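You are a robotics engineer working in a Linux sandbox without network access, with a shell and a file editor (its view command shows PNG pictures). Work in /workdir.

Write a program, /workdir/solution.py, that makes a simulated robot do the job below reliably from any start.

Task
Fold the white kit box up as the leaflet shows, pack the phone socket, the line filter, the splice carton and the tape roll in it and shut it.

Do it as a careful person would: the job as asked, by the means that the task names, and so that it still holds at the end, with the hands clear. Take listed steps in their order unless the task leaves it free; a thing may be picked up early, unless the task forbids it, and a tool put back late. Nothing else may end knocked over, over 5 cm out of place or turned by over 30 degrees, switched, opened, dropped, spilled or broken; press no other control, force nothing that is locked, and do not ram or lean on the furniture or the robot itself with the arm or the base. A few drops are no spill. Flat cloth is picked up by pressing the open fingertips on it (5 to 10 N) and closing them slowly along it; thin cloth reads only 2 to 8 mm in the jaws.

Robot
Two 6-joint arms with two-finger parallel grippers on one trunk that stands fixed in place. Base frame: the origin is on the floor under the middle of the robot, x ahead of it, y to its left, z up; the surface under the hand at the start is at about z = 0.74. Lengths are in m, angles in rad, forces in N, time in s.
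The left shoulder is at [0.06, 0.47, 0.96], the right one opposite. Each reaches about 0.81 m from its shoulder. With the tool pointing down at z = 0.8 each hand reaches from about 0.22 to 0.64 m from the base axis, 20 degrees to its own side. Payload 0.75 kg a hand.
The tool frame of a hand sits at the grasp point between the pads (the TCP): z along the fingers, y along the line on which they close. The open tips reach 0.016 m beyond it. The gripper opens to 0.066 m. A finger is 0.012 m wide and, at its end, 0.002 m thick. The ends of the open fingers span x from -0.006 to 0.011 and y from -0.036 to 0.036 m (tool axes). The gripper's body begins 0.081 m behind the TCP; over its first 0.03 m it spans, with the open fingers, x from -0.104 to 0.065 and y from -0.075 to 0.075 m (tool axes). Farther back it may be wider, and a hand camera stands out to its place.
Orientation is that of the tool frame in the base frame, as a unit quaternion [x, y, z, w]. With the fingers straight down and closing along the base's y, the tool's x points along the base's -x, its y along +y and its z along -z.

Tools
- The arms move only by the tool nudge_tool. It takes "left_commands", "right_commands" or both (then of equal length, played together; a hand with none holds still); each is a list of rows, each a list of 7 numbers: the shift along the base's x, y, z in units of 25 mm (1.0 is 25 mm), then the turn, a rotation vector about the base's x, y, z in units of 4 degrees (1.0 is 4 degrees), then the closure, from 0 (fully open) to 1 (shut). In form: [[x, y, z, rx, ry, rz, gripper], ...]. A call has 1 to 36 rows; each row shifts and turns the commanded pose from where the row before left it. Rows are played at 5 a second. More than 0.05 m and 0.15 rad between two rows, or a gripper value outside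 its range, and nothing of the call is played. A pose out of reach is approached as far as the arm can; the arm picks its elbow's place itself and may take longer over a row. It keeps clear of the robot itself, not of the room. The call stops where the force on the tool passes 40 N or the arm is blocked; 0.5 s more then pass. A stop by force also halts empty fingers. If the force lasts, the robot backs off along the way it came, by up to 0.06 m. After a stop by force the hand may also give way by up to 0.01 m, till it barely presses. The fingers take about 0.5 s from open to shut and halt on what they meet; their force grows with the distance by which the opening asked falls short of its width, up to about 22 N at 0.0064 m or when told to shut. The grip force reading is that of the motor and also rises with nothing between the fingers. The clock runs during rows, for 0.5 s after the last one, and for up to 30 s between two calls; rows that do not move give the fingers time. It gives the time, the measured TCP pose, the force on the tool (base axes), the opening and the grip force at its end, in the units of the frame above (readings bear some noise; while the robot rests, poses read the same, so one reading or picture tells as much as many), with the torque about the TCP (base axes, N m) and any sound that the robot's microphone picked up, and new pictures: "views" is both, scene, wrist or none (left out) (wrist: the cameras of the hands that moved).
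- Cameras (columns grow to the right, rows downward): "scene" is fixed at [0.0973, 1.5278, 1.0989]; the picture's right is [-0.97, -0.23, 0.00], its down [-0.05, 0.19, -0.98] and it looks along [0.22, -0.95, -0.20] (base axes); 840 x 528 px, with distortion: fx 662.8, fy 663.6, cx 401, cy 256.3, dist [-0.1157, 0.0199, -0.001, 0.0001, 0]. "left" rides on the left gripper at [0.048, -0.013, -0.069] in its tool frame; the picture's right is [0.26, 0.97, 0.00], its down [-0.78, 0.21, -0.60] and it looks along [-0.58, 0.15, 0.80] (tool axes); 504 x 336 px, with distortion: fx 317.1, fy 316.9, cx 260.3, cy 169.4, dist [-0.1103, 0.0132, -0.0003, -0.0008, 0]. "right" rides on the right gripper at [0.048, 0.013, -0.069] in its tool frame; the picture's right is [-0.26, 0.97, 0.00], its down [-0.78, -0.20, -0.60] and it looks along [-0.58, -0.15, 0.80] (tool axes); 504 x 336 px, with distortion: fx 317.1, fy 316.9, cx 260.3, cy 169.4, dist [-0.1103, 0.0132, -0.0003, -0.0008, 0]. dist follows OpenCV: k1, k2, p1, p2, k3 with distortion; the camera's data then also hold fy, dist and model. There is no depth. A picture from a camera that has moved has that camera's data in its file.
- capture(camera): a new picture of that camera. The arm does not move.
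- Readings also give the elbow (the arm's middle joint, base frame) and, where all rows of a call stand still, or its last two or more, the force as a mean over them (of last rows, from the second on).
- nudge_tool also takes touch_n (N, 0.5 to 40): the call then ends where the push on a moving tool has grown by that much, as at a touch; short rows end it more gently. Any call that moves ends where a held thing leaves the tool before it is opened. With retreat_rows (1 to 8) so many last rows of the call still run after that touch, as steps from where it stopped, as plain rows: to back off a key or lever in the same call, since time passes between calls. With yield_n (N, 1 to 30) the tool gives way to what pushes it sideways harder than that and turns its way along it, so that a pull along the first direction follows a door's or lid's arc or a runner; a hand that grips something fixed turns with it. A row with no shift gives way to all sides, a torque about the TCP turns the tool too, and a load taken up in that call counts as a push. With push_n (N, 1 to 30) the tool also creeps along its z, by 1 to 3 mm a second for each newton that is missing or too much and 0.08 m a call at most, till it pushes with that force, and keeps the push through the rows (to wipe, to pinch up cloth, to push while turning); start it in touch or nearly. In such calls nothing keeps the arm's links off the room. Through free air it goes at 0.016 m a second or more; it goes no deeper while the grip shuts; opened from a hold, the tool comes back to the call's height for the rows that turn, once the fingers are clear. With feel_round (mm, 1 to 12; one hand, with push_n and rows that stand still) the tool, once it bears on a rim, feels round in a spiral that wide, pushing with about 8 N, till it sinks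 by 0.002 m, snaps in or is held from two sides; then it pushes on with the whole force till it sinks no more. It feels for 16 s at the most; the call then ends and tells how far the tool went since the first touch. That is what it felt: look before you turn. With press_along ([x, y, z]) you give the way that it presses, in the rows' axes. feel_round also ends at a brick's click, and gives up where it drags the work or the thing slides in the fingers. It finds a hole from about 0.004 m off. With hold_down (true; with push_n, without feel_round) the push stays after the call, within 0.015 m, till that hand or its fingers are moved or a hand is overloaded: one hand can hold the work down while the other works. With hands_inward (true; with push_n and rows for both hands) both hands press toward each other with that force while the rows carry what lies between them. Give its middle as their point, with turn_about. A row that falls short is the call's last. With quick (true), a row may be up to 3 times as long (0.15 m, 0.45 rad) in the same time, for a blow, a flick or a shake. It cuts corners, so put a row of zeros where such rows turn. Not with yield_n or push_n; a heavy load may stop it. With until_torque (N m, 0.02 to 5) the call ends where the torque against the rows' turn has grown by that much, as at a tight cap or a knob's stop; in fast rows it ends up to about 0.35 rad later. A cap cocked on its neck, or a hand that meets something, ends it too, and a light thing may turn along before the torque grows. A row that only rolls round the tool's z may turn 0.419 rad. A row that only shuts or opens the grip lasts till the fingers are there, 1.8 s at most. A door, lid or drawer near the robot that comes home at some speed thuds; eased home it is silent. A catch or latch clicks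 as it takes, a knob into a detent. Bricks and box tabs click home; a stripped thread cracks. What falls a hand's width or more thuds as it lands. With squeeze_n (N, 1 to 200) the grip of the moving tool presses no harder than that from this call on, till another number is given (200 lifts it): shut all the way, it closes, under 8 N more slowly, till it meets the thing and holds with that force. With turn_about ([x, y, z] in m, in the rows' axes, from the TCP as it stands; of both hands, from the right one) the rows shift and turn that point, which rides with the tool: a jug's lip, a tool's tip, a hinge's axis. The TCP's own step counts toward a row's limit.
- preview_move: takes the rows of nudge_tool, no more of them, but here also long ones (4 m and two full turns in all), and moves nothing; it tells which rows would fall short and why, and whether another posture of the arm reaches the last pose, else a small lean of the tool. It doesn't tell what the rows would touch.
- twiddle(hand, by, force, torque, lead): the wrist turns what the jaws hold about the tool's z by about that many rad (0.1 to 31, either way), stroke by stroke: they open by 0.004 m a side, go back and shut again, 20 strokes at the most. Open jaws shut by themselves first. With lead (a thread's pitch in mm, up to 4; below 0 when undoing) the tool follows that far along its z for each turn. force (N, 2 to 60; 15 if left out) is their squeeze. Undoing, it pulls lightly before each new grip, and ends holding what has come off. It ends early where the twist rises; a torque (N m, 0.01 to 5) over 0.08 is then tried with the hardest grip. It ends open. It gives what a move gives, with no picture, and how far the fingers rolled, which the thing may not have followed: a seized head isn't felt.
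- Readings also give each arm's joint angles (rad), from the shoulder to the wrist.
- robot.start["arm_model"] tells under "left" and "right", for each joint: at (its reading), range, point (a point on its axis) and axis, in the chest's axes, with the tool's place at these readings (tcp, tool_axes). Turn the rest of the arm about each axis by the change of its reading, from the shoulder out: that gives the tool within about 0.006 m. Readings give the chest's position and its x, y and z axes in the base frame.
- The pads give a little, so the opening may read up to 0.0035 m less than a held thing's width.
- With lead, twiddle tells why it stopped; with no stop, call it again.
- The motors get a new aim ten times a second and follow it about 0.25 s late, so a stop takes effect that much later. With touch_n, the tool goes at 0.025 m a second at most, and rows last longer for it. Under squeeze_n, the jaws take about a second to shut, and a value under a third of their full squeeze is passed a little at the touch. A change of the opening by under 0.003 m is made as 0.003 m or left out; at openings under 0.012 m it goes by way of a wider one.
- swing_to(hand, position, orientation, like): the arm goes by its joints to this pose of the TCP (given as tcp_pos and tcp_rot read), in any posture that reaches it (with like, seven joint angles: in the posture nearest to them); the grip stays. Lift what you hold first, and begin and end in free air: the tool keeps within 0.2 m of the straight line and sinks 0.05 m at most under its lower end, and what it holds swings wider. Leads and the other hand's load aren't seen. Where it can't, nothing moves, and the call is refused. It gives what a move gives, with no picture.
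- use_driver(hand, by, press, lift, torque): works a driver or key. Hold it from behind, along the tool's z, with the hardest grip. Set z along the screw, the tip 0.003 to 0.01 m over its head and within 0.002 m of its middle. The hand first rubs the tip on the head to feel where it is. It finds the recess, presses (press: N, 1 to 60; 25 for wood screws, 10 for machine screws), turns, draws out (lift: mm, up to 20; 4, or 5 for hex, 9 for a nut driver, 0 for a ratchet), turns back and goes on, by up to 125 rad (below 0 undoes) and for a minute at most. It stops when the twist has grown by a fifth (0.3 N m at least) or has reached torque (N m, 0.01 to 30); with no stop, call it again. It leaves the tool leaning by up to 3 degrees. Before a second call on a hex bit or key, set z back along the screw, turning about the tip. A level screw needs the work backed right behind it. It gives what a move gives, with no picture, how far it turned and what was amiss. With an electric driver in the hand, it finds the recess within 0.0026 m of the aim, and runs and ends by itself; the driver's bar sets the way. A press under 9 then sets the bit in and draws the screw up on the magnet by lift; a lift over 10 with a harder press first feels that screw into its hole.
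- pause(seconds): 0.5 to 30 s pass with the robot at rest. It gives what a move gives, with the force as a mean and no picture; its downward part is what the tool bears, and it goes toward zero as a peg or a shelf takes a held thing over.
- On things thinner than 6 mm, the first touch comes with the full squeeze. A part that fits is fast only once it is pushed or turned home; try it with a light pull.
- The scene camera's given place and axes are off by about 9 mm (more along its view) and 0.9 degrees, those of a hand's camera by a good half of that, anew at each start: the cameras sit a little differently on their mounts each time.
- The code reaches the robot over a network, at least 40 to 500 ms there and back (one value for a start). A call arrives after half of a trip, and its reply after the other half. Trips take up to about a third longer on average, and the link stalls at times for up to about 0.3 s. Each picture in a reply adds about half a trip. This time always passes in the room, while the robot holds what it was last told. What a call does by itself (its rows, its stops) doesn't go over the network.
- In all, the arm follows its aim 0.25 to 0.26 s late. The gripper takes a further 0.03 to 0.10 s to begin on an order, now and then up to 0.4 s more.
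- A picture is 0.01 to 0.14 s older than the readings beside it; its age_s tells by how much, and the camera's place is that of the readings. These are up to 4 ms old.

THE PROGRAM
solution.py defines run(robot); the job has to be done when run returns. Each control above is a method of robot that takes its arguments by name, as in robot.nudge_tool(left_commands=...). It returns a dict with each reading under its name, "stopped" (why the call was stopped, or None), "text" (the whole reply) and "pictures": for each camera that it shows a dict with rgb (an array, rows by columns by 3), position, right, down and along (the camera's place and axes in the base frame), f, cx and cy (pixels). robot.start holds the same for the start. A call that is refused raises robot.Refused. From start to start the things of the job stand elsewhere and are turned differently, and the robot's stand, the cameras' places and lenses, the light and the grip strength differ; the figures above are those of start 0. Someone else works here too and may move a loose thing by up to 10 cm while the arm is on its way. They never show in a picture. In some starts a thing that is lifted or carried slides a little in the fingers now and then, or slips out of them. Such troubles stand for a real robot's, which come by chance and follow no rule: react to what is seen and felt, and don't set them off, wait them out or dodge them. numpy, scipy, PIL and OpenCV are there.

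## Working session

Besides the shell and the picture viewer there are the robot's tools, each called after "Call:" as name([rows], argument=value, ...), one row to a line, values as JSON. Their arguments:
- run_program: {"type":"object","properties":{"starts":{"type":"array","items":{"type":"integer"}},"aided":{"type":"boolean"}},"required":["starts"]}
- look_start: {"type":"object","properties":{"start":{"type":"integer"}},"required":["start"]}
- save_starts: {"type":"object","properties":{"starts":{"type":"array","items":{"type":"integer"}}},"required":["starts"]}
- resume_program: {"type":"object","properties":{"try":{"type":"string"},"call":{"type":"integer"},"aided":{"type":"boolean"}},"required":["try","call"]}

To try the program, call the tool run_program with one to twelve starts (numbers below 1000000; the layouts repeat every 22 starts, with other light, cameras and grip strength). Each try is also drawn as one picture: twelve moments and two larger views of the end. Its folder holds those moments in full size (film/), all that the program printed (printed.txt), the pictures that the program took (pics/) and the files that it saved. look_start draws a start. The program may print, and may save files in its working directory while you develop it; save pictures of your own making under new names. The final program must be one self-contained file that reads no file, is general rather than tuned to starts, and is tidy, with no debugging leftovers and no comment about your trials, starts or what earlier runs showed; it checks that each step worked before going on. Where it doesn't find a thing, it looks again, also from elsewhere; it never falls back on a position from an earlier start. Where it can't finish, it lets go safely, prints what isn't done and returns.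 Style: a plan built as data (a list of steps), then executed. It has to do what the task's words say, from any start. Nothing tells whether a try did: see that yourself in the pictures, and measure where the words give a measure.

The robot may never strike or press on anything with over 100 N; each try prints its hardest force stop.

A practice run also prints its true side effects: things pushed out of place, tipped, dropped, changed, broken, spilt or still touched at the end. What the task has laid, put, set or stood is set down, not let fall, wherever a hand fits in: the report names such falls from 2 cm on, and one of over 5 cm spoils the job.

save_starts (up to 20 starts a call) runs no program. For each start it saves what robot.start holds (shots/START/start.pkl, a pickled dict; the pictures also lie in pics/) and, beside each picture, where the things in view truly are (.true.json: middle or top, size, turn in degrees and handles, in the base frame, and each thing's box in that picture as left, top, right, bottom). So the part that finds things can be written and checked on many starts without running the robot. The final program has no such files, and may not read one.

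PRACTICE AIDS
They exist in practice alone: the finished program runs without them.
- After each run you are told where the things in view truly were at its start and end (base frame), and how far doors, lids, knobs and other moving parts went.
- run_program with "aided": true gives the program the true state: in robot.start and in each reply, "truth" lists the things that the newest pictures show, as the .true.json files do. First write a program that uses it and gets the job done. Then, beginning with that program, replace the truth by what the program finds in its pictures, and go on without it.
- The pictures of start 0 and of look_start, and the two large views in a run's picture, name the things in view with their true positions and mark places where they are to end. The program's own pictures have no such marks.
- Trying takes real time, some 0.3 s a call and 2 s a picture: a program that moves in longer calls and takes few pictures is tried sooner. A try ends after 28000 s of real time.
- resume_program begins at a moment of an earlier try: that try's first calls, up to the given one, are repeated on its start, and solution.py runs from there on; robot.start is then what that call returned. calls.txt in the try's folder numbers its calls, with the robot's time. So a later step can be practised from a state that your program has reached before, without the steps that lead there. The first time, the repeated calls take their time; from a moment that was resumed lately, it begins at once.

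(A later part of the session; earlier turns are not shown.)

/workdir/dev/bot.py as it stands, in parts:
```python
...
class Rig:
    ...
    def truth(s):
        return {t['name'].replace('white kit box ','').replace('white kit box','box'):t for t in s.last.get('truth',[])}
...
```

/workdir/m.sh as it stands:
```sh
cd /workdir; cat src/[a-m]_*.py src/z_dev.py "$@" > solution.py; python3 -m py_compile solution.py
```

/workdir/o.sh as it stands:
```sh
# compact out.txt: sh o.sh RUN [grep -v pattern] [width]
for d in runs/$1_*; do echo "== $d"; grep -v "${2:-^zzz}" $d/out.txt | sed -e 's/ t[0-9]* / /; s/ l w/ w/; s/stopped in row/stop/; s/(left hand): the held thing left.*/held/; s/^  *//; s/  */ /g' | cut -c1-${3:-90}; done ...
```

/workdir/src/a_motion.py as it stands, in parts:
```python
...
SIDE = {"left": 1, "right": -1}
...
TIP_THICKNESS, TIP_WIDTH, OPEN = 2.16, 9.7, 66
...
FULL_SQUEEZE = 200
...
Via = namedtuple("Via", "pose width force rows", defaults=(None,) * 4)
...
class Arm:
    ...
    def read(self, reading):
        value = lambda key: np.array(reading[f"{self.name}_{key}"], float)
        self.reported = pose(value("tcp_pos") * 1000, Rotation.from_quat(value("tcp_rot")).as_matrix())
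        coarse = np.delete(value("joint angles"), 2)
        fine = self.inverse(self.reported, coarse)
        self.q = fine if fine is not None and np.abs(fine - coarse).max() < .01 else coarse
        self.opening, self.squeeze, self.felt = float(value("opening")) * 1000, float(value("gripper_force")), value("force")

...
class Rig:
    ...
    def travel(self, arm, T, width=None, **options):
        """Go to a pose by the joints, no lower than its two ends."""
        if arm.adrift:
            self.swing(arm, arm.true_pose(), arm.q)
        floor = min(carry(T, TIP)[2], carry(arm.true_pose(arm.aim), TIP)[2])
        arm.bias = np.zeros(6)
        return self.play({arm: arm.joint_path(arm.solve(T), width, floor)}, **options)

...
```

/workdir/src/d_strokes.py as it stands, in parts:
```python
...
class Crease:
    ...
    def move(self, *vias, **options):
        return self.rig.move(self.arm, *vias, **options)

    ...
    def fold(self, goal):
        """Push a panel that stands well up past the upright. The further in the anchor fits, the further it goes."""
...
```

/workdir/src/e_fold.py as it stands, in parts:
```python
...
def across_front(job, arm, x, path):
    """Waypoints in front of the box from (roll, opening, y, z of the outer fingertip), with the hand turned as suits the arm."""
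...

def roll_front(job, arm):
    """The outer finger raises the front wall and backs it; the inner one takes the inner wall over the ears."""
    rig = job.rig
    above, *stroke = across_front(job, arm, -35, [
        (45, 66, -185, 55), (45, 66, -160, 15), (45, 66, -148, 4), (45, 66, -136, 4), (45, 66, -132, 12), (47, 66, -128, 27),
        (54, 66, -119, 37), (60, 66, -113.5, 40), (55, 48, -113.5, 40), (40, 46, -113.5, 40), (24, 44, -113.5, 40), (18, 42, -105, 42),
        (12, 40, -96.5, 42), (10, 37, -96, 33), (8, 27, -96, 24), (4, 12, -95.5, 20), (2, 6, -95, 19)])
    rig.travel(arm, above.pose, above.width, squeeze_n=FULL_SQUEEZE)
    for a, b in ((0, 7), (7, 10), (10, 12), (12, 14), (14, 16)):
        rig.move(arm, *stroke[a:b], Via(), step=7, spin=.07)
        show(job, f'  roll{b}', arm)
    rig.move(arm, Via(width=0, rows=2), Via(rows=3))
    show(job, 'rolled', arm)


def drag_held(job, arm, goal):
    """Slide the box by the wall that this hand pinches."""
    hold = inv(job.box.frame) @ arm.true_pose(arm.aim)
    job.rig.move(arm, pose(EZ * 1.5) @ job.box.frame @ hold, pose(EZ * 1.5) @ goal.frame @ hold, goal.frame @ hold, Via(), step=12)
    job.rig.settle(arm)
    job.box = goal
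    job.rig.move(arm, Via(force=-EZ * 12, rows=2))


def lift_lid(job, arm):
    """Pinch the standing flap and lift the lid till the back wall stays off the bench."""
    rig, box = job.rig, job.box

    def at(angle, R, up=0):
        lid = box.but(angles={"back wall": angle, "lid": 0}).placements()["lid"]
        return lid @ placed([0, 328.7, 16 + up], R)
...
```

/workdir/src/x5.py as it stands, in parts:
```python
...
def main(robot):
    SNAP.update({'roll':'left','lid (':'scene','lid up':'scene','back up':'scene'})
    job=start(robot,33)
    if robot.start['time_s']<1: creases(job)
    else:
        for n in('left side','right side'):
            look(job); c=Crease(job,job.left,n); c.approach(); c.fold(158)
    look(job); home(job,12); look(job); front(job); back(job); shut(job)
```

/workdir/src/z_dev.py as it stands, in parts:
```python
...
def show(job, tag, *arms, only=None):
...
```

```bash
cd /workdir && cat src/b_vision.py src/c_setup.py
```

```text
# ---------------------------------------------------------------- the box

# Box axes: origin in the middle of the floor's inner face, x to the right side, y to the lid.
CARD, CARD_TOP = 1.6, 741.6
Panel = namedtuple("Panel", "parent hinge outward outline")


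def both_halves(half):
    half = np.array(half, float)
    return np.r_[half, half[::-1] * [-1, 1]]


def box_panels():
    panels = {
        "floor": Panel(None, None, None, both_halves([(91, -94.5), (91, 94.6)])),
        "front wall": Panel("floor", -94.5, -EY, both_halves([(91, -146.6), (91, -94.5)])),
        "wall top": Panel("front wall", -146.6, -EY, both_halves([(88.5, -151.4), (91, -146.6)])),
        "inner wall": Panel("wall top", -151.4, -EY, both_halves(
            [(32.7, -202.1), (35, -204.1), (66.5, -204.1), (68.2, -202.1), (85.5, -202.1), (88.5, -151.4)])),
        "back wall": Panel("floor", 94.6, EY, both_halves([(91, 94.6), (91, 146.7)])),
        "lid": Panel("back wall", 146.7, EY, both_halves([(87.5, 146.7), (87.5, 328.7)])),
        "lid flap": Panel("lid", 328.7, EY, both_halves([(83.5, 328.7), (71.7, 373.4)])),
    }
    for side, s in (("right", 1), ("left", -1)):
        mirrored = lambda points: (np.array(points, float) * [s, 1])[::s]
        panels[f"{side} side"] = Panel("floor", 91 * s, EX * s, mirrored([(91, -92.1), (142.9, -92.1), (142.9, 92.1), (91, 92.1)]))
        panels[f"{side} front ear"] = Panel(f"{side} side", -92.1, -EY, mirrored(
            [(92.8, -92.1), (92.8, -152.5), (131.2, -152.5), (141.4, -132.6), (141.4, -92.1)]))
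        panels[f"{side} back ear"] = Panel(f"{side} side", 92.1, EY, mirrored(
            [(92.8, 92.1), (141.5, 92.1), (141.5, 128.4), (131.5, 148.4), (92.8, 148.4)]))
        panels[f"{side} lid wing"] = Panel("lid", 87.5 * s, EX * s, mirrored(
            [(87.5, 150.6), (100.3, 154.4), (113.2, 166.8), (123.2, 182.2), (132.6, 200.5), (132.6, 306.2), (87.5, 324.2)]))
    return panels


PANELS = box_panels()


def rim_samples(outline, spacing=4):
    """Points along a panel's edges, with the direction that leads off the panel."""
    points, outward = [], []
    for a, b in zip(outline, np.roll(outline, -1, 0)):
        length = norm(b - a)
        if length > 7:
            along, n = (b - a) / length, max(1, int((length - 4) / spacing))
            points += [[*(a + along * (2 + (k + .5) * (length - 4) / n)), 0] for k in range(n)]
            outward += [[along[1], -along[0], 0]] * n
    return np.reshape(points, (-1, 3)), np.reshape(outward, (-1, 3))


RIMS = {name: rim_samples(panel.outline) for name, panel in PANELS.items()}


class Box:
    """Where the box lies and how far each panel is folded."""

    def __init__(self, x, y, yaw, angles=None):
        self.x, self.y, self.yaw = x, y, yaw
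        self.angles = dict(angles or dict.fromkeys(PANELS, 0.))

    def but(self, dx=0, dy=0, dyaw=0, angles=()):
        return Box(self.x + dx, self.y + dy, self.yaw + dyaw, {**self.angles, **dict(angles)})

    @property
    def frame(self):
        return pose([self.x, self.y, CARD_TOP], about_z(np.radians(self.yaw)))

    def placements(self):
        """For each panel, the pose that takes points of the flat blank to the base frame."""
        placed = {"floor": self.frame}
        for name, panel in list(PANELS.items())[1:]:
            placed[name] = placed[panel.parent]
            if self.angles[name]:
                pivot = np.abs(panel.outward) * panel.hinge - EZ * CARD / 2
                R = turn(np.cross(panel.outward, EZ), self.angles[name])
                placed[name] = placed[name] @ pose(pivot - R @ pivot, R)
        return placed

    def rim(self, eye):
        """The edges of the faces that are turned to the eye: points, outward directions, panel names."""
        points, outward, names = [], [], []
        for name, T in self.placements().items():
            p, d = RIMS[name]
            from_behind = carry(inv(T), eye)[2] < 0
            points.append(carry(T, p - EZ * CARD * from_behind))
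            outward.append(d @ T[:3, :3].T)
            names += [name] * len(p)
        return np.concatenate(points), np.concatenate(outward), np.array(names)

    def covers(self, eye, points, margin=1.2):
        """Whether card lies on the lines of sight through these points."""
        covered = np.zeros(len(points), bool)
        for name, T in self.placements().items():
            e, p = carry(inv(T), eye), carry(inv(T), points)
            reach = e[2] / np.where(np.abs(e[2] - p[:, 2]) < 1e-6, 1e-6, e[2] - p[:, 2])
            hit = e[:2] + (p[:, :2] - e[:2]) * reach[:, None]
            hull = cv2.convexHull(PANELS[name].outline.astype(np.float32))[:, 0]
            inside = reach > 0
            for a, b in zip(hull, np.roll(hull, -1, 0)):
                inside &= (hit - a) @ unit([b[1] - a[1], a[0] - b[0]]) < margin
            covered |= inside
        return covered


# ---------------------------------------------------------------- pictures

class Picture:
    """A hand camera's picture, the pose from which it was taken, and how card-like each pixel is."""

    def __init__(self, shot, arm):
        self.rgb, self.q = np.asarray(shot["rgb"]), arm.q.copy()
        self.focal, self.centre = np.array([shot["f"], shot.get("fy", shot["f"])]), np.array([shot["cx"], shot["cy"]])
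        self.dist = np.array(shot.get("dist", np.zeros(5)), float)
        axes = Rotation.from_matrix(np.array([shot["right"], shot["down"], shot["along"]]).T).as_matrix()
        self.pose = pose(np.array(shot["position"]) * 1000, axes)
        self.mount = inv(arm.reported) @ self.pose
        self.smooth = cv2.GaussianBlur(self.rgb.astype(np.float32), (0, 0), .7)
        red, _, blue = cv2.split(cv2.GaussianBlur(self.smooth, (0, 0), .8) + 1)
        self.dark = cv2.dilate((np.maximum(red, blue) < 70).astype(np.uint8), np.ones((7, 7), np.uint8))
        self.tint, self.blue = blue / red, np.ascontiguousarray(self.smooth[..., 2])

    def judge(self, card_tint, bench_tint):
        self.card = np.clip((self.tint - bench_tint) / (card_tint - bench_tint) * 2 - .5, 0, 1).astype(np.float32)
        self.card[self.smooth.max(2) < 60] = 0
        self.paleness = (self.blue - bench_tint * self.smooth[..., 0]).astype(np.float32)

    def project(self, points, T=None):
        T = self.pose if T is None else T
        c = (points - T[:3, 3]) @ T[:3, :3]
        xy = c[..., :2] / np.maximum(c[..., 2:], 1)
        x, y, k = xy[..., 0], xy[..., 1], self.dist
        r2 = np.minimum(x * x + y * y, 2.5)
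        radial = 1 + k[0] * r2 + k[1] * r2 * r2
        bent = np.stack([x * radial + 2 * k[2] * x * y + k[3] * (r2 + 2 * x * x),
                         y * radial + k[2] * (r2 + 2 * y * y) + 2 * k[3] * x * y], -1)
        return bent * self.focal + self.centre

    def shows(self, pixels, border=4):
        size = np.array(self.rgb.shape[1::-1])
        return ((pixels > border) & (pixels < size - 1 - border)).all(-1)


def sample(image, pixels, outside=None):
    flat = np.float32(np.clip(pixels, -1e4, 1e4)).reshape(len(pixels), -1, 2)
    border = dict(borderMode=cv2.BORDER_REPLICATE) if outside is None else dict(borderValue=outside)
    return cv2.remap(image, flat, None, cv2.INTER_LINEAR, **border).reshape(pixels.shape[:-1])


def find_edges(image, pixels, normals, reach, contrast):
    """The strongest fall in brightness along each normal: where it is, and whether there is one."""
    steps = np.arange(-reach - 1.5, reach + 1.6, .5)
    values = sample(image, pixels[:, None] + normals[:, None] * steps[:, None])
    fall = values[:, :-4] - values[:, 4:]
    i, each = np.clip(fall.argmax(1), 1, fall.shape[1] - 2), np.arange(len(fall))
    a, b, c = fall[each, i - 1], fall[each, i], fall[each, i + 1]
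    offset = steps[i + 2] + .5 * np.clip(.5 * (a - c) / (a - 2 * b + c - 1e-6), -1, 1)
    return pixels + normals * offset[:, None], (b > contrast) & (b >= a) & (b >= c)


def image_normals(picture, points, along, outward, T=None):
    pixels = picture.project(points, T)
    d = picture.project(points + along, T) - pixels
    normals = d[:, ::-1] * [1, -1] / (norm(d, axis=1, keepdims=True) + 1e-9)
    return pixels, normals * np.sign(((picture.project(points + outward, T) - pixels) * normals).sum(1))[:, None]


def silhouette(picture, box, T=None):
    """The rim points that stand against the background: indices, points, pixels, normals, panel names."""
    eye = (picture.pose if T is None else T)[:3, 3]
    points, outward, names = box.rim(eye)
    placed = box.placements()
    along = np.cross([placed[name][:3, 2] for name in names], outward)
    pixels, normals = image_normals(picture, points, along, outward, T)
    aside = np.cross(along, points - eye)
    aside *= (np.sign((aside * outward).sum(1)) / (norm(aside, axis=1) + 1e-9))[:, None]
    keep = np.flatnonzero(~box.covers(eye, points + 3 * aside))
    return keep, points[keep], pixels[keep], normals[keep], names[keep]


def search_box(picture, box, shift, spin, stride, leave_out=()):
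    """Slide and turn the box's outline over the picture; the best place and its score."""
    _, points, _, normals, names = silhouette(picture, box)
    chosen = np.flatnonzero(~np.isin(names, leave_out))[::3]
    points, normals = points[chosen], normals[chosen]
    pixel_stride = stride * picture.focal[0] / (picture.pose[2, 3] - CARD_TOP) * .8
    blurred = cv2.GaussianBlur(picture.card, (0, 0), pixel_stride / 2)
    grid = np.arange(-shift, shift + 1e-6, stride)
    shifts = np.array([(x, y, 0) for x in grid for y in grid])
    middle = box.frame[:3, 3] + box.frame[:3, 1] * 80
    best = (-np.inf, box)
    for angle in np.linspace(-spin, spin, 2 * int(spin * 2.2 / stride) + 1):
        R = turn(EZ, angle)
        turned = (points - middle) @ R.T + middle
        tilt = -angle if picture.pose[2, 2] < 0 else angle
        across = normals @ turn(EZ, tilt)[:2, :2].T * pixel_stride
        pixels = picture.project(turned + shifts[:, None])
        score = ((sample(blurred, pixels - across) - sample(blurred, pixels + across)) * picture.shows(pixels)).sum(1)
        k = score.argmax()
        if score[k] > best[0]:
            origin = R @ (box.frame[:3, 3] - middle) + middle + shifts[k]
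            best = (score[k], Box(*origin[:2], box.yaw + angle, box.angles))
    return best[1], best[0]


def match_edges(picture, image, pixels, normals, reach, contrast):
    seen = picture.shows(pixels)
    found, good = find_edges(image, pixels, normals, reach, contrast)
    return found, seen & good & picture.shows(found) & (sample(picture.hidden, found) == 0)


# ---------------------------------------------------------------- calibration

# Three edges of a finger (tool axes, y from its inner face), each with a point beside it on the finger.
FINGER_EDGES = np.array([[(8.11, 2.16, 15.26), (16.07, 19.76, -25)], [(8.11, 0, 15.26), (-1.64, 0, 15.26)],
                         [(-1.64, 0, 15.26), (-16.43, 4.04, -25)]])
# Spreads of the joint offsets and of the errors of the camera's mount, the arm's base and the tool.
SPREADS = np.r_[.015, .015, .015, .06, .04, .05, [5] * 3, [.007] * 3, [8] * 3, [.012] * 3, .4, .4, .8, [.001] * 3]


def finger_samples():
    points, along, outward = [], [], []
    for s in (1, -1):
        for (a, b), ts in zip(FINGER_EDGES, (np.linspace(.08, 1, 10), np.linspace(.15, .85, 6), np.linspace(.08, 1, 10))):
            for t in ts:
                p = a + (b - a) * t
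                points.append((p + EY * OPEN / 2) * [1, s, 1])
                along.append(unit(b - a) * [1, s, 1])
                outward.append(unit(p - [0, 3, -5]) * [1, s, 1])
    return np.array(points), np.array(along), np.array(outward)


class Camera:
    """A hand's camera. Its pictures of the flat blank and of the fingers calibrate it and its arm."""

    def __init__(self, rig, arm):
        self.rig, self.arm = rig, arm
        self.values, self.views, self.fingers = np.zeros(24), [], None
        self.mount = Picture(rig.robot.start["pictures"][arm.name], arm).mount
        self.tints, self.hidden = None, None

    def pose_at(self, q, values=None):
        offsets, mount, base, tool = (self.values if values is None else values).reshape(4, 6)
        return twist(base) @ self.arm.forward(q + offsets) @ twist(tool) @ twist(mount) @ self.mount

    def take(self):
        """The picture of the last move, or a new one."""
        name = self.arm.name
        shot = self.rig.reply.get("pictures", {}).pop(name, None) or self.rig.robot.capture(camera=name)["pictures"][name]
        picture = Picture(shot, self.arm)
        picture.pose = self.pose_at(picture.q)
        picture.hidden = picture.dark if self.hidden is None else self.hidden
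        picture.judge(*(self.tints or self.guess_tints(picture)))
        return picture

    @staticmethod
    def guess_tints(picture):
        tints = picture.tint[picture.smooth[..., 0] >= np.percentile(picture.smooth[..., 0], 40)]
        card, bench = np.percentile(tints, [97, 25])
        return (card, bench) if card > 1.25 * bench else (1.6 * bench, bench)

    def aim(self, target, distance, R):
        """The tool pose with these axes from which the camera sees the target in its middle."""
        T = pose(R=R) @ self.mount
        return pose(np.asarray(target) - T[:3, 2] * distance - T[:3, 3], R)

    def add_view(self, picture, box, slack):
        """Fit the camera's pose to the flat blank's outline. Returns whether it fits."""
        T = box.frame @ inv(search_box(picture, box, slack, slack / 6, max(3, slack / 10))[0].frame) @ picture.pose
        for reach in (16, 12, 8, 5, 3, 2):
            _, points, pixels, normals, _ = silhouette(picture, box, T)
            found, good = match_edges(picture, picture.blue if reach < 8 else picture.paleness, pixels, normals, reach, 14)
            if good.sum() < 60:
                return False
            errors = lambda x: ((picture.project(points[good], T @ twist(x)) - found[good]) * normals[good]).sum(1)
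            fit = least_squares(lambda x: np.r_[errors(x), x[:3] / 50, x[3:] * 5], np.zeros(6),
                                loss="cauchy", f_scale=reach / 4, x_scale=[1] * 3 + [.003] * 3)
            T = T @ twist(fit.x)
        expected = (picture.shows(pixels) & (sample(picture.hidden, pixels) == 0)).sum()
        if (np.abs(fit.fun[:-6]) < .7).sum() < max(50, .65 * expected):
            return False
        weight = np.linalg.cholesky(fit.jac.T @ fit.jac).T
        self.views.append((picture, inv(box.frame) @ T, weight))
        inner, outer = (np.median(sample(picture.tint, pixels[good] + s * normals[good])) for s in (-6, 6))
        self.tints = (inner, outer) if self.tints is None else tuple(.7 * np.array(self.tints) + .3 * np.array([inner, outer]))
        return True

    def find_fingers(self):
        """Against the brightest background of all views, find the fingers' edges and mask them."""
        picture = self.views[0][0]
        red = np.sort([view[0].smooth[..., 0] for view in self.views], 0)[-2]
        self.hidden = cv2.dilate((red < .55 * np.median(red)).astype(np.uint8), np.ones((9, 9), np.uint8))
        points, along, outward = finger_samples()
        x = np.zeros(6)
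        for reach in (30, 15, 6, 3, 2):
            pixels, normals = image_normals(picture, points, along, outward, twist(x) @ self.mount)
            found, good = find_edges(-red, pixels, normals, reach, 25)
            good &= picture.shows(found)

            def errors(x, p=points[good], f=found[good], n=normals[good]):
                return ((picture.project(p, twist(x) @ self.mount) - f) * n).sum(1)
            x = least_squares(lambda x: np.r_[errors(x), x / SPREADS[6:12] / 4], x, loss="soft_l1",
                              f_scale=reach / 4, x_scale=SPREADS[6:12]).x
        self.fingers = errors

    def adjust(self, box, free_box):
        """Find the errors that explain all views, and with free_box the blank's place too."""
        def errors(x):
            frame = box.but(*x[24:] * free_box).frame
            parts = [x[:24] / SPREADS, x[24:] / 200]
            for picture, seen, weight in self.views:
                D = inv(frame @ seen) @ self.pose_at(picture.q, x[:24])
                parts.append(weight @ np.r_[D[:3, 3], cv2.Rodrigues(D[:3, :3])[0].ravel()] * 1.2)
            if self.fingers:
                parts.append(self.fingers(x[6:12]) * 3)
            return np.concatenate(parts)
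        fit = least_squares(errors, np.r_[self.values, 0, 0, 0], x_scale=np.r_[SPREADS, 10, 10, 1], loss="soft_l1", f_scale=3)
        self.adopt(fit.x[:24])
        self.misfits = norm(fit.fun[27:27 + 6 * len(self.views)].reshape(-1, 6), axis=1)
        box = box.but(*fit.x[24:] * free_box)
        if len(self.views) > 5 and self.misfits.max() > max(12, 4 * np.median(self.misfits)):
            del self.views[self.misfits.argmax()]
            return self.adjust(box, free_box)
        return box

    def adopt(self, values):
        self.values = np.array(values)
        offsets, _, base, tool = self.values.reshape(4, 6)
        self.arm.offsets, self.arm.base, self.arm.tool = offsets, twist(base), twist(tool)

    def plan_views(self, box, count):
        """Poses over the blank that tell most about the errors, in a short order."""
        rng, arm, options = np.random.default_rng(1), self.arm, []
        for _ in range(6000):
            R = turn(EX, rng.uniform(-40, 40)) @ turn(EY, rng.uniform(-35, 35)) @ turn(EZ, rng.uniform(-140, 140)) @ DOWN
            target = carry(box.frame, [rng.uniform(-50, 50), rng.uniform(-150, 270), 0])
            T = self.aim(target, rng.uniform(230, 400), R)
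            x, _, z = T[:3, 3]
            body = T[:3, 3] - 130 * R[:, 2]
            if (R @ self.mount[:3, 2])[2] < -.72 and 270 < x < 490 and 270 < body[0] < 490 and z > 840 and arm.room([T]) > .25:
                q = arm.joints_for(T)
                if abs(q[3]) < 1.3 and abs(q[5]) < 2.6 and len(options) < 120:
                    options.append(q)
        gains = []
        for q in options:
            C = inv(self.pose_at(q))
            moved = [C @ self.pose_at(q, self.values + d) for d in np.diag(SPREADS) * .01]
            J = np.array([np.r_[D[:3, 3] / .5, logr(D[:3, :3]) / .0015] for D in moved]).T * 100
            gains.append(J.T @ J)
        known, chosen = np.eye(24), []
        while len(chosen) < min(count, len(options)):
            k = max(set(range(len(options))) - set(chosen), key=lambda k: np.linalg.slogdet(known + gains[k])[1])
            known = known + gains[k]
            chosen.append(k)
        return sorted((options[k] for k in chosen), key=lambda q: q[5] * np.sign(-arm.q[5] + 1e-9))


DOWN = np.diag([-1., 1, -1])


# ---------------------------------------------------------------- getting ready

def placed(tips, R):
    return pose(np.asarray(tips, float) - R @ TIP, R)


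class Job:
    """The robot, its cameras and what is known of the box."""

    def __init__(self, robot):
        self.rig = Rig(robot)
        self.left, self.right = self.rig.left, self.rig.right
        self.cameras = {arm: Camera(self.rig, arm) for arm in (self.left, self.right)}
        self.box = None

    def parking(self, arm):
        return placed([300, 400 * arm.side, 1000], DOWN)

    def find_blank(self):
        """Look down from high up, and from other places if need be, till the blank's outline fits."""
        camera = self.cameras[self.left]
        self.rig.swing(self.right, self.parking(self.right))
        for k, (x, y, distance) in enumerate([(420, 230, 470), (420, 120, 430), (420, 350, 430), (470, 230, 400)]):
            T = camera.aim([x, y, CARD_TOP], distance, turn(EY, 12) @ turn(EZ, -15) @ DOWN)
            if k:
                self.rig.travel(self.left, T)
            else:
                self.rig.swing(self.left, T)
            picture = camera.take()
            guesses = [search_box(picture, Box(x, y - 60, yaw), 204, 20, 12) for yaw in (-40, 0, 40, 80)]
            box = max(guesses, key=lambda guess: guess[1])[0]
            if camera.add_view(picture, box, 24):
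                self.box = camera.adjust(box, True)
                return
        raise Trouble("the blank is not to be seen")

    def calibrate(self, hand, views):
        arm = self.rig.arms[hand]
        camera, sets_frame = self.cameras[arm], arm is self.left
        for q in camera.plan_views(self.box, views):
            self.rig.play({arm: arm.joint_path(q, OPEN, 840)}, views="wrist")
            if camera.add_view(camera.take(), self.box, 60 if len(camera.views) < 4 else 18):
                self.box = camera.adjust(self.box, sets_frame)
        if len(camera.views) < views / 2:
            raise Trouble(f"the {hand} camera saw the blank too seldom")
        camera.find_fingers()
        self.box = camera.adjust(self.box, sets_frame)
        self.rig.travel(arm, self.parking(arm))

    def inspect(self, arm, target, hands, panels=(), distance=270):
        camera = self.cameras[arm]
        views = [camera.aim(target, distance, R) for R in hands if (R @ camera.mount[:3, 2])[2] < -.6]
        T = easiest(arm, [T for T in views if T[0, 3] > 285] or views, lambda T: [T])
        self.rig.travel(arm, T, OPEN, views="wrist")
        self.locate(camera.take(), panels)

    def locate(self, picture, panels):
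        cheat(self)
```

```bash
cd /workdir && cat src/d_strokes.py; sh o.sh 044 '^zzz' 170; cat fake.py | head -70
```

```text
# ---------------------------------------------------------------- creasing

# Where on its crease each panel is worked (box axes), and how far the panel reaches from there.
CREASES = {"left side": ((-91, 10), 51.9), "right side": ((91, 10), 51.9), "inner wall": ((0, -149), 53.1),
           "left lid wing": ((-87.5, 255), 45.1), "right lid wing": ((87.5, 255), 45.1), "lid flap": ((0, 328.7), 44.7)}
KEPT, ELASTIC = .587, 12.4    # a fold springs back to KEPT * (its largest angle - ELASTIC)


def rest_after(angle):
    return max(0, KEPT * (angle - ELASTIC))


class Crease:
    """Strokes of one hand that fold a panel up from the bench.

    The inner fingertip, the anchor, holds the card down beside the crease. The outer finger takes
    the panel's edge, and the hand rolls about the anchor.
    """
    variant = dict(s0=7, s1=5, n=20, h=3, stages=(23,))

    def __init__(self, job, arm, name, top=45):
        self.job, self.rig, self.arm, self.name, self.top = job, job.rig, arm, name, top
        self.length, self.inset = CREASES[name][1], 10
        self.refer()

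        def merit(way):
            self.sense, self.pitch = way
            poses = [self.pose(0, 60, 75)] + [self.pose(roll, 60) for roll in np.linspace(0, top, 7)]
            room = arm.room(poses)
            spin = abs(arm.joints_for(poses[0])[5] - arm.q[5]) if room > 0 else 0
            return min(room, .28) - .003 * (abs(self.pitch) + spin) - .005 * (self.pitch > 0)
        self.sense, self.pitch = max(((s, p) for s in (1, -1) for p in (0, -12, 12, -20, 20)), key=merit)
        self.press = np.interp(norm((self.hinge - arm.shoulder)[:2]), [250, 450], [11, 14])

    def refer(self):
        frame = self.job.box.frame
        self.hinge, self.outward = carry(frame, [*CREASES[self.name][0], 0]), frame[:3, :3] @ PANELS[self.name].outward

    def angle(self):
        angles = self.job.box.angles
        return angles[self.name] + angles["wall top"] * (self.name == "inner wall")

    def anchor_point(self, width):
        return TIP - [TIP_WIDTH / 2 * np.sign(self.pitch), self.sense * (width / 2 + TIP_THICKNESS), 0]

    def pose(self, roll, width, up=0, out=0):
        c, s = cosd(roll), sind(roll)
        R = tool_axes(self.outward * s - EZ * c, self.sense * (self.outward * c + EZ * s)) @ turn(EY, self.pitch)
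        anchor = self.hinge - self.outward * (self.inset + TIP_THICKNESS - out) + EZ * (up + .5)
        return pose(anchor - R @ self.anchor_point(width), R)

    def measured_inset(self):
        return (self.hinge - carry(self.arm.true_pose(), self.anchor_point(self.arm.opening))) @ self.outward - TIP_THICKNESS

    def gap(self, inset, angle, roll):
        """The opening at which the outer finger holds the panel at this angle, by its edge or with the tip."""
        depth = self.length * sind(angle - roll) - inset * sind(roll)
        by_edge = inset * cosd(roll) + self.length * cosd(angle - roll) + CARD / 2 * sind(angle - roll) - RECESS * max(depth, 0)
        return max(by_edge, (inset * sind(angle) + CARD) / sind(angle - roll)) if angle - roll > 80 else by_edge

    def move(self, *vias, **options):
        return self.rig.move(self.arm, *vias, **options)

    def inspect(self):
        """Look at the panel from the inner side."""
        self.refer()
        pitch, hands = self.pitch, []
        for roll in (22, 8):
            for self.pitch in (pitch, 0, 14, -14, 26, -26):
                hands.append(self.pose(roll, OPEN)[:3, :3])
        self.pitch = pitch
        self.job.inspect(self.arm, self.hinge + self.outward * 10, hands, [self.name])

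    def approach(self):
        self.refer()
        self.rig.travel(self.arm, self.pose(0, OPEN, 75), OPEN, squeeze_n=FULL_SQUEEZE)

    def seat(self, inset, roll, width, press, out=0):
        self.inset = inset
        self.move(Via(self.pose(roll, width, 4, out), width), Via(), squeeze_n=FULL_SQUEEZE)
        self.rig.settle(self.arm, 1.2)
        self.move(Via(self.pose(roll, width), rows=1), Via(force=-EZ * press, rows=2))

    def lift(self):
        """Take the panel by its edge and roll it up. Returns the angle at which it will rest."""
        rest, L, v = self.angle(), self.length, self.variant
        flat, reach = rest < 4, self.length * cosd(rest)
        seated = min(OPEN - reach - 3.2, 22)
        width, plant = seated + reach + 3, np.interp(rest, [0, 4, 10], [-1.4, -1, .3])
        force = lambda roll: -EZ * np.interp(roll, [15, 40], [v['n'], self.press]) - self.outward * v['h']
        self.seat(seated, plant, width, v['n'])
        self.move(Via(self.pose(plant, width - 3), width - 10, force(0), 2), Via(rows=4), squeeze_n=5)
        self.sh('close')
        inset = np.clip(self.arm.opening - reach, 1, seated + 4)
        self.inset = np.clip(self.measured_inset(), seated - 3, seated + 1)
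        angle_at = lambda roll: roll + np.degrees(np.arcsin(np.clip(sind(rest) + inset * sind(roll) / L, 0, 1)))
        rolls = np.r_[0, 1, 2.5, 4.5, 7, 10, 13, 16:self.top - 1:3.5, self.top] if flat else np.r_[2, 5:self.top - 1:4, self.top]
        slack = 0
        width_at = lambda roll: self.gap(inset, angle_at(roll), roll) + slack
        for stage in np.split(rolls, np.searchsorted(rolls, np.array(v['stages'] if flat else ()) + .1)):
            done = self.move(*[Via(self.pose(roll, width_at(roll)), width_at(roll) - 8, force(roll), 1) for roll in stage],
                             squeeze_n=v['s0'] if flat and stage[-1] < 25 else v['s1'], may_stop=True)
            error = self.arm.opening - width_at(stage[-1])
            self.sh(f'roll {stage[-1]} e{error:.1f}')
            slack += error
            if not done or self.arm.squeeze < 1.5:
                break
        self.release()

    def release(self):
        """Ease the anchor, let the panel spring back and rise clear of it."""
        T, width = self.arm.true_pose(), self.arm.opening
        aside = T[:3, 1] * self.sense * (OPEN - width) / 2
        self.move(Via(force=-EZ * 6, rows=1), Via(pose(aside / 2) @ T, width + 1, rows=1), Via(pose(aside) @ T, (width + OPEN) / 2, rows=1),
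                  Via(pose(aside + EZ * 3) @ T, OPEN, EZ * 0, 1), pose(aside + EZ * 15 + self.outward * 8) @ T, self.pose(0, OPEN, 70), squeeze_n=FULL_SQUEEZE)
        self.sh('back')

    def fold(self, goal):
        """Push a panel that stands well up past the upright. The further in the anchor fits, the further it goes."""
        rest = self.angle()
        inset = min(OPEN - self.gap(0, rest, 0) - 7, self.length)
        goal = min(goal, np.interp(inset, [15, 30, 42], [128, 140, 175]))
        assist = np.degrees(np.arcsin(np.clip((sind(44) - sind(rest)) * self.length / inset, sind(2), sind(24))))
        freed = assist + np.degrees(np.arcsin(min(1, sind(rest) + inset * sind(assist) / self.length)))
        roll_at = lambda angle: np.clip(angle - 78, np.interp(angle, [rest, freed, freed + 30], [2, assist, 2]), self.top)
        width_at = lambda angle: self.gap(inset, angle, roll_at(angle))
        angles = [rest]
        for angle in np.arange(rest, goal, .25):
            if width_at(angles[-1]) - width_at(angle) > 2.9 or abs(roll_at(angle) - roll_at(angles[-1])) > 3.9:
                angles.append(angle)
        force = lambda angle: -EZ * np.interp(roll_at(angle), [20, 45], [20, 17]) - self.outward * 2
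        at = lambda angle: self.pose(roll_at(angle), width_at(angle))
        self.seat(inset, 2, width_at(rest) + 7, 20)
        rising = [Via(at(a), width_at(a), force(a), 1) for a in angles + [goal]]
        upright = np.searchsorted(angles, 85)
        done = self.move(Via(at(rest), width_at(rest), force(rest), 3), *rising[1:upright], squeeze_n=8, may_stop=True)
        if not done or self.arm.opening > self.arm.width + 16:
            self.sh(f'STUCK i{inset:.0f} w{self.arm.width:.0f}')
            return self.release()
        if not self.move(*rising[upright:], Via(), squeeze_n=FULL_SQUEEZE, may_stop=True):
            return self.release()
        self.sh(f'over {goal:.0f} i{inset:.0f} w{self.arm.width:.0f}')
        back = [goal] + [a for a in angles[::-2] if a > 80]
        self.move(*[Via(at(a), width_at(late), -EZ * 10, 1) for late, a in zip(back, back[1:])], Via(rows=1))
        width = min(self.gap(inset, rest_after(goal), 2) + 14, OPEN)
        self.move(Via(self.pose(2, width), width - 4, -EZ * 6, 3), Via(self.pose(2, width, 4), width, EZ * 0, 1), self.pose(0, width, 70))
        self.sh('up')

    def sh(self, tag):
        show(self.job, f'  {tag} d{self.measured_inset():.1f}', self.arm, only=self.name)
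== runs/044_start14
over 158 i43 w19 d45.0 c11 w19.2 g2 F27 | 4.1,-2.4,0.2 LS151
! 12 stop 1 held
up d49.7 c14 w58.8 g0 F4 | 12.0,-4.1,0.5 LS82
over 158 i50 w22 d46.3 c23 w21.9 g0 F18 | -2.0,0.5,0.0 RS150
up d50.2 c25 w66.0 g0 F6 | -8.8,1.4,-0.5 RS84
pinched c29 l[-94,0,17] w0.8 g33 F4 | -3.2,-0.5,-0.3 LS90 RS84 LFE-9 RFE-10 LBE-9 RBE-10 IW7
slid c32 l[-95,2,87] w55.8 g0 F5 | -3.8,0.1,-0.3 LS82 RS84 LFE-9 RFE-10 LBE-9 RBE-10 IW7
held c38 l[50,51,3] w40.0 g0 F16 | -0.0,-0.0,0.0 LS82 RS84 RFE-10 LBE-9 RBE-10 RW94
swept 48 16 c42 r[87,-66,30] w45.6 g0 F16 | -0.0,0.0,-0.0 LS82 RS78 RFE133 LBE-9 RBE-10 IW7
right front ear c43 r[85,-114,91] w52.4 g0 F6 | 0.1,0.1,0.1 LS82 RS78 RFE67 LBE-9 RBE-10 IW7
held c50 l[-49,53,3] w40.0 g0 F16 | -1.3,0.9,0.0 LS82 RS78 RFE67 LBE-9 RBE-10 IW7
swept 32 8 c54 r[-87,-64,31] w45.8 g0 F14 | -0.0,0.0,0.0 LS76 RS78 LFE136 RFE67 LBE-11 RBE-10 IW7
left front ear c55 r[-85,-113,92] w51.8 g0 F5 | -0.0,0.0,0.0 LS74 RS78 LFE68 RFE67 LBE-11 RBE-10 IW7
way (0, False) 0.43
over c62 r[-6,-109,74] w61.1 g1 F15 | 0.2,0.7,0.4 LS72 RS73 LFE74 RFE75 LBE-11 RBE-10 FW52 IW13
scooped c63 r[-9,-190,60] w60.0 g0 F12 | 0.2,0.7,0.4 LS72 RS73 LFE68 RFE67 LBE-11 RBE-10 FW22 IW9
EARS c65 | -0.0,0.0,0.0 LS72 RS73 LFE68 RFE66 LBE-11 RBE-10 FW21 IW9
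held c69 l[5,-106,4] w7.8 g0 F22 | -0.0,0.0,-0.0 LS72 RS73 LFE68 RFE66 LBE-11 RBE-10 IW9
way (0, False) 0.25
over c75 r[40,-109,23] w4.1 g0 F14 | -0.0,0.0,-0.0 LS72 RS72 LFE87 RFE87 LBE-11 RBE-10 IW23
scooped c76 r[34,-190,63] w60.4 g0 F13 | -0.0,0.0,-0.0 LS72 RS72 LFE68 RFE66 LBE-11 RBE-10 IW11
held c82 l[2,52,3] w40.0 g1 F21 | 0.4,-0.0,-0.0 LS72 RS73 LFE68 RFE66 LBE-11 RBE-10 FW9 WT65 IW11
INNER c83 | 0.0,0.0,-0.0 LS72 RS73 LFE68 RFE66 LBE-11 RBE-10 FW9 WT65 IW11
way (-28, False) 0.15
roll7 c86 r[-33,-97,67] w66.0 g0 F3 | 0.0,0.0,-0.0 LS70 RS73 LFE80 RFE81 LBE-11 RBE-10 FW65 WT64 IW11
roll10 c88 r[-31,-91,57] w44.8 g0 F13 | 0.0,0.0,-0.0 LS74 RS76 LFE103 RFE100 LBE-11 RBE-10 FW74 WT72 IW12
roll12 c90 r[-31,-74,53] w39.7 g1 F16 | 0.0,0.0,-0.0 LS83 RS84 LFE129 RFE125 LBE-11 RBE-10 FW93 WT71 IW12
roll14 c92 r[-29,-75,53] w30.8 g13 F30 | 0.8,1.6,0.3 LS85 RS85 LFE128 RFE128 LBE-11 RBE-10 FW94 WT66 IW18
roll16 c94 r[-25,-79,55] w6.3 g3 F20 | 1.8,2.6,0.3 LS83 RS83 LFE133 RFE133 LBE-11 RBE-10 FW96 WT75
rolled c96 r[-25,-78,55] w0.0 g24 F19 | 1.8,2.6,0.3 LS85 RS85 LFE133 RFE133 LBE-11 RBE-10 FW94 WT79 IW2
Traceback (most recent call last):
File "solution.py", line 1182, in run
try: main(L)
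~~~~^^^
File "solution.py", line 1246, in main
look(job); home(job,12); look(job); front(job); back(job); shut(job)
~~~~~^^^^^
File "solution.py", line 1227, in front
if not FAKE and job.box.angles['inner wall']<50: raise Trouble('roll')
^^^^^^^^^^^^^^^^^^^^^
<run_path>.Trouble: roll

real 214 sim None
12:22:26
# kinematic dry run with a crude renderer: python3 fake.py START [x y yaw]   (runs solution.py in /tmp)
import sys,os,pickle,gc
os.environ['START']=sys.argv[1]; os.environ['FAKE']='1'; os.chdir('/tmp'); exec(compile(open('/workdir/solution.py').read(),'/workdir/solution.py','exec'))
class Fake:
    Refused=type('Refused',(Exception,),{})
    def __init__(s):
        s.d=pickle.load(open(f'/workdir/shots/{START%22}/start.pkl','rb')); s.arm={h:Arm(h,s.d) for h in SIDE}; s.q={h:a.q for h,a in s.arm.items()}; s.T={h:a.forward(a.q) for h,a in s.arm.items()}
        s.shot=s.d.pop('pictures'); s.mount={h:Picture(s.shot[h],s.arm[h]).mount for h in SIDE}; s.t=0; s.S={h:200 for h in SIDE}; s.job=None
        import json; t=json.load(open(f'/workdir/shots/{START%22}/pics/000_scene.true.json')); t=t['things'] if isinstance(t,dict) else t
        b=[x for x in t if x['name']=='white kit box'][0]; s.box=Box(b['centre'][0]*1000,b['centre'][1]*1000,b['yaw']); s.start=s.rep(SIDE)
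    def world(s):
        s.job=s.job or next((o for o in gc.get_objects() if isinstance(o,Job)),None)
        return s.job.box if s.job and s.job.box and s.job.cameras[s.job.left].hidden is not None else s.box
    def pic(s,h):
        M=s.job.rig.arms[h].true_pose(s.q[h]) if s.job and s.job.cameras[s.job.rig.arms[h]].hidden is not None else s.arm[h].forward(s.q[h]); C=s.arm[h].forward(s.q[h])@s.mount[h]
        d=dict(s.shot[h],position=C[:3,3]/1000,right=C[:3,0],down=C[:3,1],along=C[:3,2]); p=Picture(d,s.arm[h]); im=np.zeros((336*2,504*2,3),np.uint8); im[:]=(200,155,110)
        T=s.job.cameras[s.job.rig.arms[h]].pose_at(s.q[h]) if s.job and s.job.cameras[s.job.rig.arms[h]].hidden is not None else C
        def poly(P,c,T):
            P=np.concatenate([np.linspace(a,b,12) for a,b in zip(P,np.roll(P,-1,0))]); cv2.fillPoly(im,[np.int32(np.clip(p.project(P,T)*2+.5,-3e3,3e3)*8)],c,cv2.LINE_8,3)
        for n,U in s.world().placements().items(): poly(carry(U,np.c_[PANELS[n].outline,np.zeros(len(PANELS[n].outline))]),(200,198,192),T)
        for k in(1,-1): poly((np.array([(16.07,19.76,-25),(8.11,2.16,15.26),(8.11,0,15.26),(-1.64,0,15.26),(-16.43,4.04,-25)])+EY*33)*[1,k,1],(30,30,30),s.mount[h])
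        d['rgb']=np.uint8(cv2.resize(im,(504,336),interpolation=cv2.INTER_AREA)+np.random.normal(0,1.5,(336,504,3))); return d
    def rep(s,pics=()):
        d=dict(s.d,text='',stopped=None,time_s=s.t)
        for h in SIDE: T=s.arm[h].forward(s.q[h]); d[h+'_tcp_pos']=T[:3,3]/1000; d[h+'_tcp_rot']=Rotation.from_matrix(T[:3,:3]).as_quat(); d[h+'_joint angles']=np.insert(s.q[h],2,0)
        d['pictures']={h:s.pic(h) for h in pics}; b=s.world(); P=b.placements()
        d['truth']=[dict(name='white kit box',centre=[b.x/1000,b.y/1000,.741],yaw=b.yaw,tilt=0)]+[dict(name='white kit box '+n,now=b.angles[n],pivot=carry(P[p.parent],np.abs(p.outward)*p.hinge)/1000) for n,p in PANELS.items() if p.parent]
        return d
    def preview_move(s,**k): return dict(text="")
    def pause(s,seconds): s.t+=seconds; return s.rep()
    def capture(s,camera): return dict(pictures={camera:s.pic(camera)} if camera in SIDE else {})
    def swing_to(s,hand,position,orientation,like): s.q[hand]=np.delete(like,2); s.T[hand]=s.arm[hand].forward(s.q[hand]); s.t+=2; return s.rep()
    def nudge_tool(s,**k):
        moved=[h for h in SIDE if h+'_commands' in k]
        for h in moved:
            a=s.arm[h]; Q=[s.q[h]]; s.S[h]=k.get('squeeze_n',s.S[h]); mine=s.job.rig.arms[h] if s.job else None
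            for r in k[h+'_commands']:
                r=np.array(r); T=s.T[h]; s.T[h]=pose(T[:3,3]+r[:3]*25,expr(np.radians(r[3:6]*4))@T[:3,:3]); q=a.inverse(s.T[h],Q[-1]); assert q is not None,'out of reach'; Q.append(q)
                s.d[h+'_opening']=min(.066,0.066*(1-r[6])+.008*(s.S[h]<100)); s.d[h+'_gripper_force']=min(s.S[h],22)
            s.q[h]=mine.aim.copy() if mine else Q[-1]; Q=np.array(Q); v=np.abs(np.diff(Q,axis=0)).max(); m=np.abs(Q[:,4]).min()
            if v>.3 or m<.15 or k.get('quick'): say(f'   ~ {h} n{len(Q)-1} maxstep {v:.2f} min q4 {m:.2f} end {r1(Q[-1],2)}',k.get('quick',''))
        s.t+=.2*len(k[moved[0]+'_commands'])+.8
        return s.rep(moved if k.get('views') else ())
run(Fake()); print(''.join(l[:170].rstrip()+'\n' for l in open('out.txt')))
```

```bash
cd /workdir
python3 - <<'E'
import re
s=open('src/e_fold.py').read()
a=s.index('def roll_front'); b=s.index('def drag_held')
s=s[:a]+'''def roll_front(job, arm):
    """The outer finger raises the front wall and backs it; the inner one takes the inner wall over the ears."""
    rig = job.rig
    stages = dict(
        above=[(45, 66, -185, 55)],
        under=[(45, 66, -160, 15), (45, 66, -148, 4), (45, 66, -136, 4), (45, 66, -132, 12), (45, 66, -128, 27), (45, 66, -119, 37), (45, 66, -106, 40)],
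        upright=[(45, 66, -96, 40)],
        touch=[(36, 44, -96, 40), (26, 38, -96, 40)],
        level=[(14, 35, -96, 40)],
        ease=[(30, 50, -98, 40), (45, 66, -106, 40)],
        down=[(10, 35, -96, 33), (8, 27, -96, 24)],
        home=[(4, 12, -95.5, 20), (2, 6, -95, 19)])
    vias = iter(across_front(job, arm, -35, sum(stages.values(), [])))
    stages = {name: [next(vias) for _ in path] for name, path in stages.items()}
    rig.travel(arm, stages["above"][0].pose, OPEN, squeeze_n=FULL_SQUEEZE)
    def go(*names):
        for name in names:
            rig.move(arm, *stages[name], Via(), step=7, spin=.07)
            show(job, f'  roll {name}', arm)
    go('under')
    for i in range(3):
        go('upright', 'touch', 'level')
        if os.environ.get('FAKE') or max(job.rig.robot.truth[s + ' front ear']['now'] for s in SIDE) < 100: break
        if i < 2: go('ease')
    go('down', 'home')
    rig.move(arm, Via(width=0, rows=2), Via(rows=3))
    show(job, 'rolled', arm)


'''+s[b:]
open('src/e_fold.py','w').write(s)
s=open('src/x5.py').read()
s=s.replace("c.fold(158)","c.fold(170)").replace("'roll':'left',","'roll up':'left','roll lev':'left','rolled':'left',")
open('src/x5.py','w').write(s)
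E
sh m.sh src/x5.py && python3 fake.py 14 | grep 'way\|~\|real\|Trouble'
```

```text
  way (0, False) 0.42
  way (0, False) 0.26
  way (-28, False) 0.17
real 3 sim None
```

Call:
resume_program(try="038_start14", call=310, aided=true)

```text
start 14: the program ran to its end; ended at 841 s after 83 calls; force stops 0; side effects: kit box is still touched; picture: runs/045_start14/film.png
truly, at the start (base frame, m): white kit box middle [0.421, 0.092, 0.741], turned 6.0 degrees; phone socket middle [0.322, -0.235, 0.752], turned -99.0 degrees; white kit box inside top [0.421, 0.093, 0.742], turned 6.0 degrees; line filter middle [0.441, -0.206, 0.751], turned -88.0 degrees; splice carton middle [0.549, -0.219, 0.752], turned -80.0 degrees; tape roll middle [0.652, -0.23, 0.749], turned -173.0 degrees; white kit box inner wall middle [0.44, -0.084, 0.741], turned to -0.0 degrees (shut 90.0, open 0.0); white kit box left side middle [0.304, 0.079, 0.741], turned to 0.0 degrees (shut 90.0, open 0.0); white kit box wall top middle [0.437, -0.057, 0.741], turned to -0.0 degrees (shut 90.0, open 0.0); white kit box left front ear middle [0.318, -0.041, 0.741], turned to -0.0 degrees (shut 90.0, open 0.0); white kit box front wall middle [0.434, -0.028, 0.741], turned to -0.0 degrees (shut 90.0, open 0.0); white kit box left back ear middle [0.292, 0.199, 0.741], turned to 0.0 degrees (shut 90.0, open 0.0); white kit box back wall middle [0.408, 0.212, 0.741], turned to -0.0 degrees (shut 90.0, open 0.0); white kit box right front ear middle [0.55, -0.017, 0.741], turned to -0.0 degrees (shut 90.0, open 0.0); white kit box left lid wing middle [0.287, 0.32, 0.741], turned to 0.0 degrees (shut 90.0, open 0.0); white kit box right side middle [0.537, 0.104,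 0.741], turned to 0.0 degrees (shut 90.0, open 0.0)
truly, at the end (base frame, m): white kit box middle [0.393, 0.207, 0.741], turned 5.0 degrees; phone socket middle [0.322, -0.235, 0.752], turned -99.0 degrees; white kit box inside top [0.393, 0.208, 0.742], turned 5.0 degrees; line filter middle [0.441, -0.206, 0.751], turned -88.0 degrees; splice carton middle [0.549, -0.219, 0.752], turned -80.0 degrees; white kit box back wall middle [0.383, 0.327, 0.741], turned to 0.2 degrees (shut 90.0, open 0.0); white kit box inner wall middle [0.407, 0.043, 0.773], turned to 10.2 degrees (shut 90.0, open 0.0); white kit box wall top middle [0.406, 0.059, 0.751], turned to 36.8 degrees (shut 90.0, open 0.0); white kit box left side middle [0.295, 0.198, 0.766], turned to 73.9 degrees (shut 90.0, open 0.0); white kit box right side middle [0.489, 0.215, 0.766], turned to 78.2 degrees (shut 90.0, open 0.0); white kit box right back ear middle [0.487, 0.334, 0.765], turned to -15.8 degrees (shut 90.0, open 0.0); white kit box left back ear middle [0.27, 0.311, 0.761], turned to -36.7 degrees (shut 90.0, open 0.0); white kit box front wall middle [0.404, 0.086, 0.745], turned to 8.6 degrees (shut 90.0, open 0.0); white kit box right front ear middle [0.472, 0.109, 0.772], turned to 67.2 degrees (shut 90.0, open 0.0); white kit box left front ear middle [0.33, 0.098, 0.773], turned to 68.6 degrees (shut 90.0, open 0.0); white kit box lid middle [0.373, 0.443, 0.741], turned to -0.1 degrees (shut 90.0, open 0.0)
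truly, parts that move: white kit box inner wall turns from 90 (shut) to 0 (open) degrees: -0 at the start, -0 to 17.4 on the way, 10.2 at the end; white kit box left side turns from 90 (shut) to 0 (open) degrees: 0 at the start, 0 to 162.1 on the way, 73.9 at the end; white kit box wall top turns from 90 (shut) to 0 (open) degrees: -0 at the start, -0 to 36.9 on the way, 36.8 at the end; white kit box left front ear turns from 90 (shut) to 0 (open) degrees: -0 at the start, -34.6 to 133.9 on the way, 68.6 at the end; white kit box front wall turns from 90 (shut) to 0 (open) degrees: -0 at the start, -0.1 to 55 on the way, 8.6 at the end; white kit box left back ear turns from 90 (shut) to 0 (open) degrees: 0 at the start, -75.8 to 0 on the way, -36.7 at the end; white kit box back wall turns from 90 (shut) to 0 (open) degrees: -0 at the start, -1 to 0.4 on the way, 0.2 at the end; white kit box right front ear turns from 90 (shut) to 0 (open) degrees: -0 at the start, -34.1 to 135.2 on the way, 67.2 at the end
```

```bash
cd /workdir && sh o.sh 045 'held c\|way\|~\|\^\|File' 130
```

```text
== runs/045_start14
! 10 stop 21 held
back d49.0 c11 w65.9 g0 F10 | 18.9,-7.2,1.7 LS87
over 170 i50 w13 d46.4 c19 w14.9 g8 F21 | -3.9,0.8,-0.1 RS156
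up d49.1 c21 w65.8 g0 F4 | -8.7,1.2,-0.2 RS87
pinched c25 l[-96,0,17] w0.8 g33 F4 | -5.2,-0.1,-0.3 LS90 RS86 LFE-34 RFE-16 LBE-37 RBE-16 IW7
slid c29 l[-93,1,91] w55.8 g0 F5 | -2.0,2.2,-0.2 LS87 RS86 LFE-34 RFE-16 LBE-37 RBE-16 IW7
swept 48 16 c39 r[88,-65,31] w45.8 g0 F17 | 0.0,0.0,0.0 LS87 RS80 RFE135 LBE-37 RBE-16 IW7
right front ear c40 r[83,-114,87] w52.4 g0 F6 | 0.1,-0.1,-0.1 LS87 RS80 RFE68 LBE-37 RBE-16 IW7
swept 32 8 c51 r[-82,-65,31] w46.5 g0 F15 | 2.8,3.3,1.0 LS80 RS80 LFE134 RFE67 LBE-37 RBE-16 IW7
left front ear c52 r[-82,-113,92] w52.2 g0 F6 | 2.8,3.3,1.0 LS79 RS80 LFE69 RFE67 LBE-37 RBE-16 IW7
over c59 r[-8,-105,78] w61.1 g0 F16 | 0.3,0.8,0.2 LS74 RS78 LFE77 RFE80 LBE-37 RBE-16 FW55 IW15
scooped c60 r[-11,-190,66] w60.0 g0 F13 | 0.3,0.8,0.2 LS74 RS78 LFE69 RFE68 LBE-37 RBE-16 FW24 IW9
EARS c62 | 0.0,0.0,-0.0 LS74 RS78 LFE69 RFE68 LBE-37 RBE-16 FW23 IW9
over c74 r[54,-114,41] w14.0 g27 F30 | 5.9,30.6,2.7 LS74 RS78 LFE69 RFE67 LBE-37 RBE-16 IW13
scooped c75 r[35,-191,62] w60.1 g0 F12 | 5.9,30.5,2.8 LS74 RS78 LFE69 RFE67 LBE-37 RBE-16 IW10
INNER c83 | 0.0,0.0,-0.0 LS74 RS78 LFE69 RFE67 LBE-37 RBE-16 FW9 WT37 IW10
(L)
look(job); home(job,12); look(job); front(job); back(job); shut(job)
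roll_front(job,R); fk(job,FW=90,IW=90,WT=90,LS=90,RS=90,LFE=90,RFE=90); look(job)
rig.travel(arm, stages["above"][0].pose, OPEN, squeeze_n=FULL_SQUEEZE)
return self.play({arm: arm.joint_path(arm.solve(T), width, floor)}, **options)
raise Trouble(f"the {self.name} hand does not reach {np.round(T[:3, 3])}")
<run_path>.Trouble: the right hand does not reach [367. 27. 831.]

real 209 sim None
12:31:28
```

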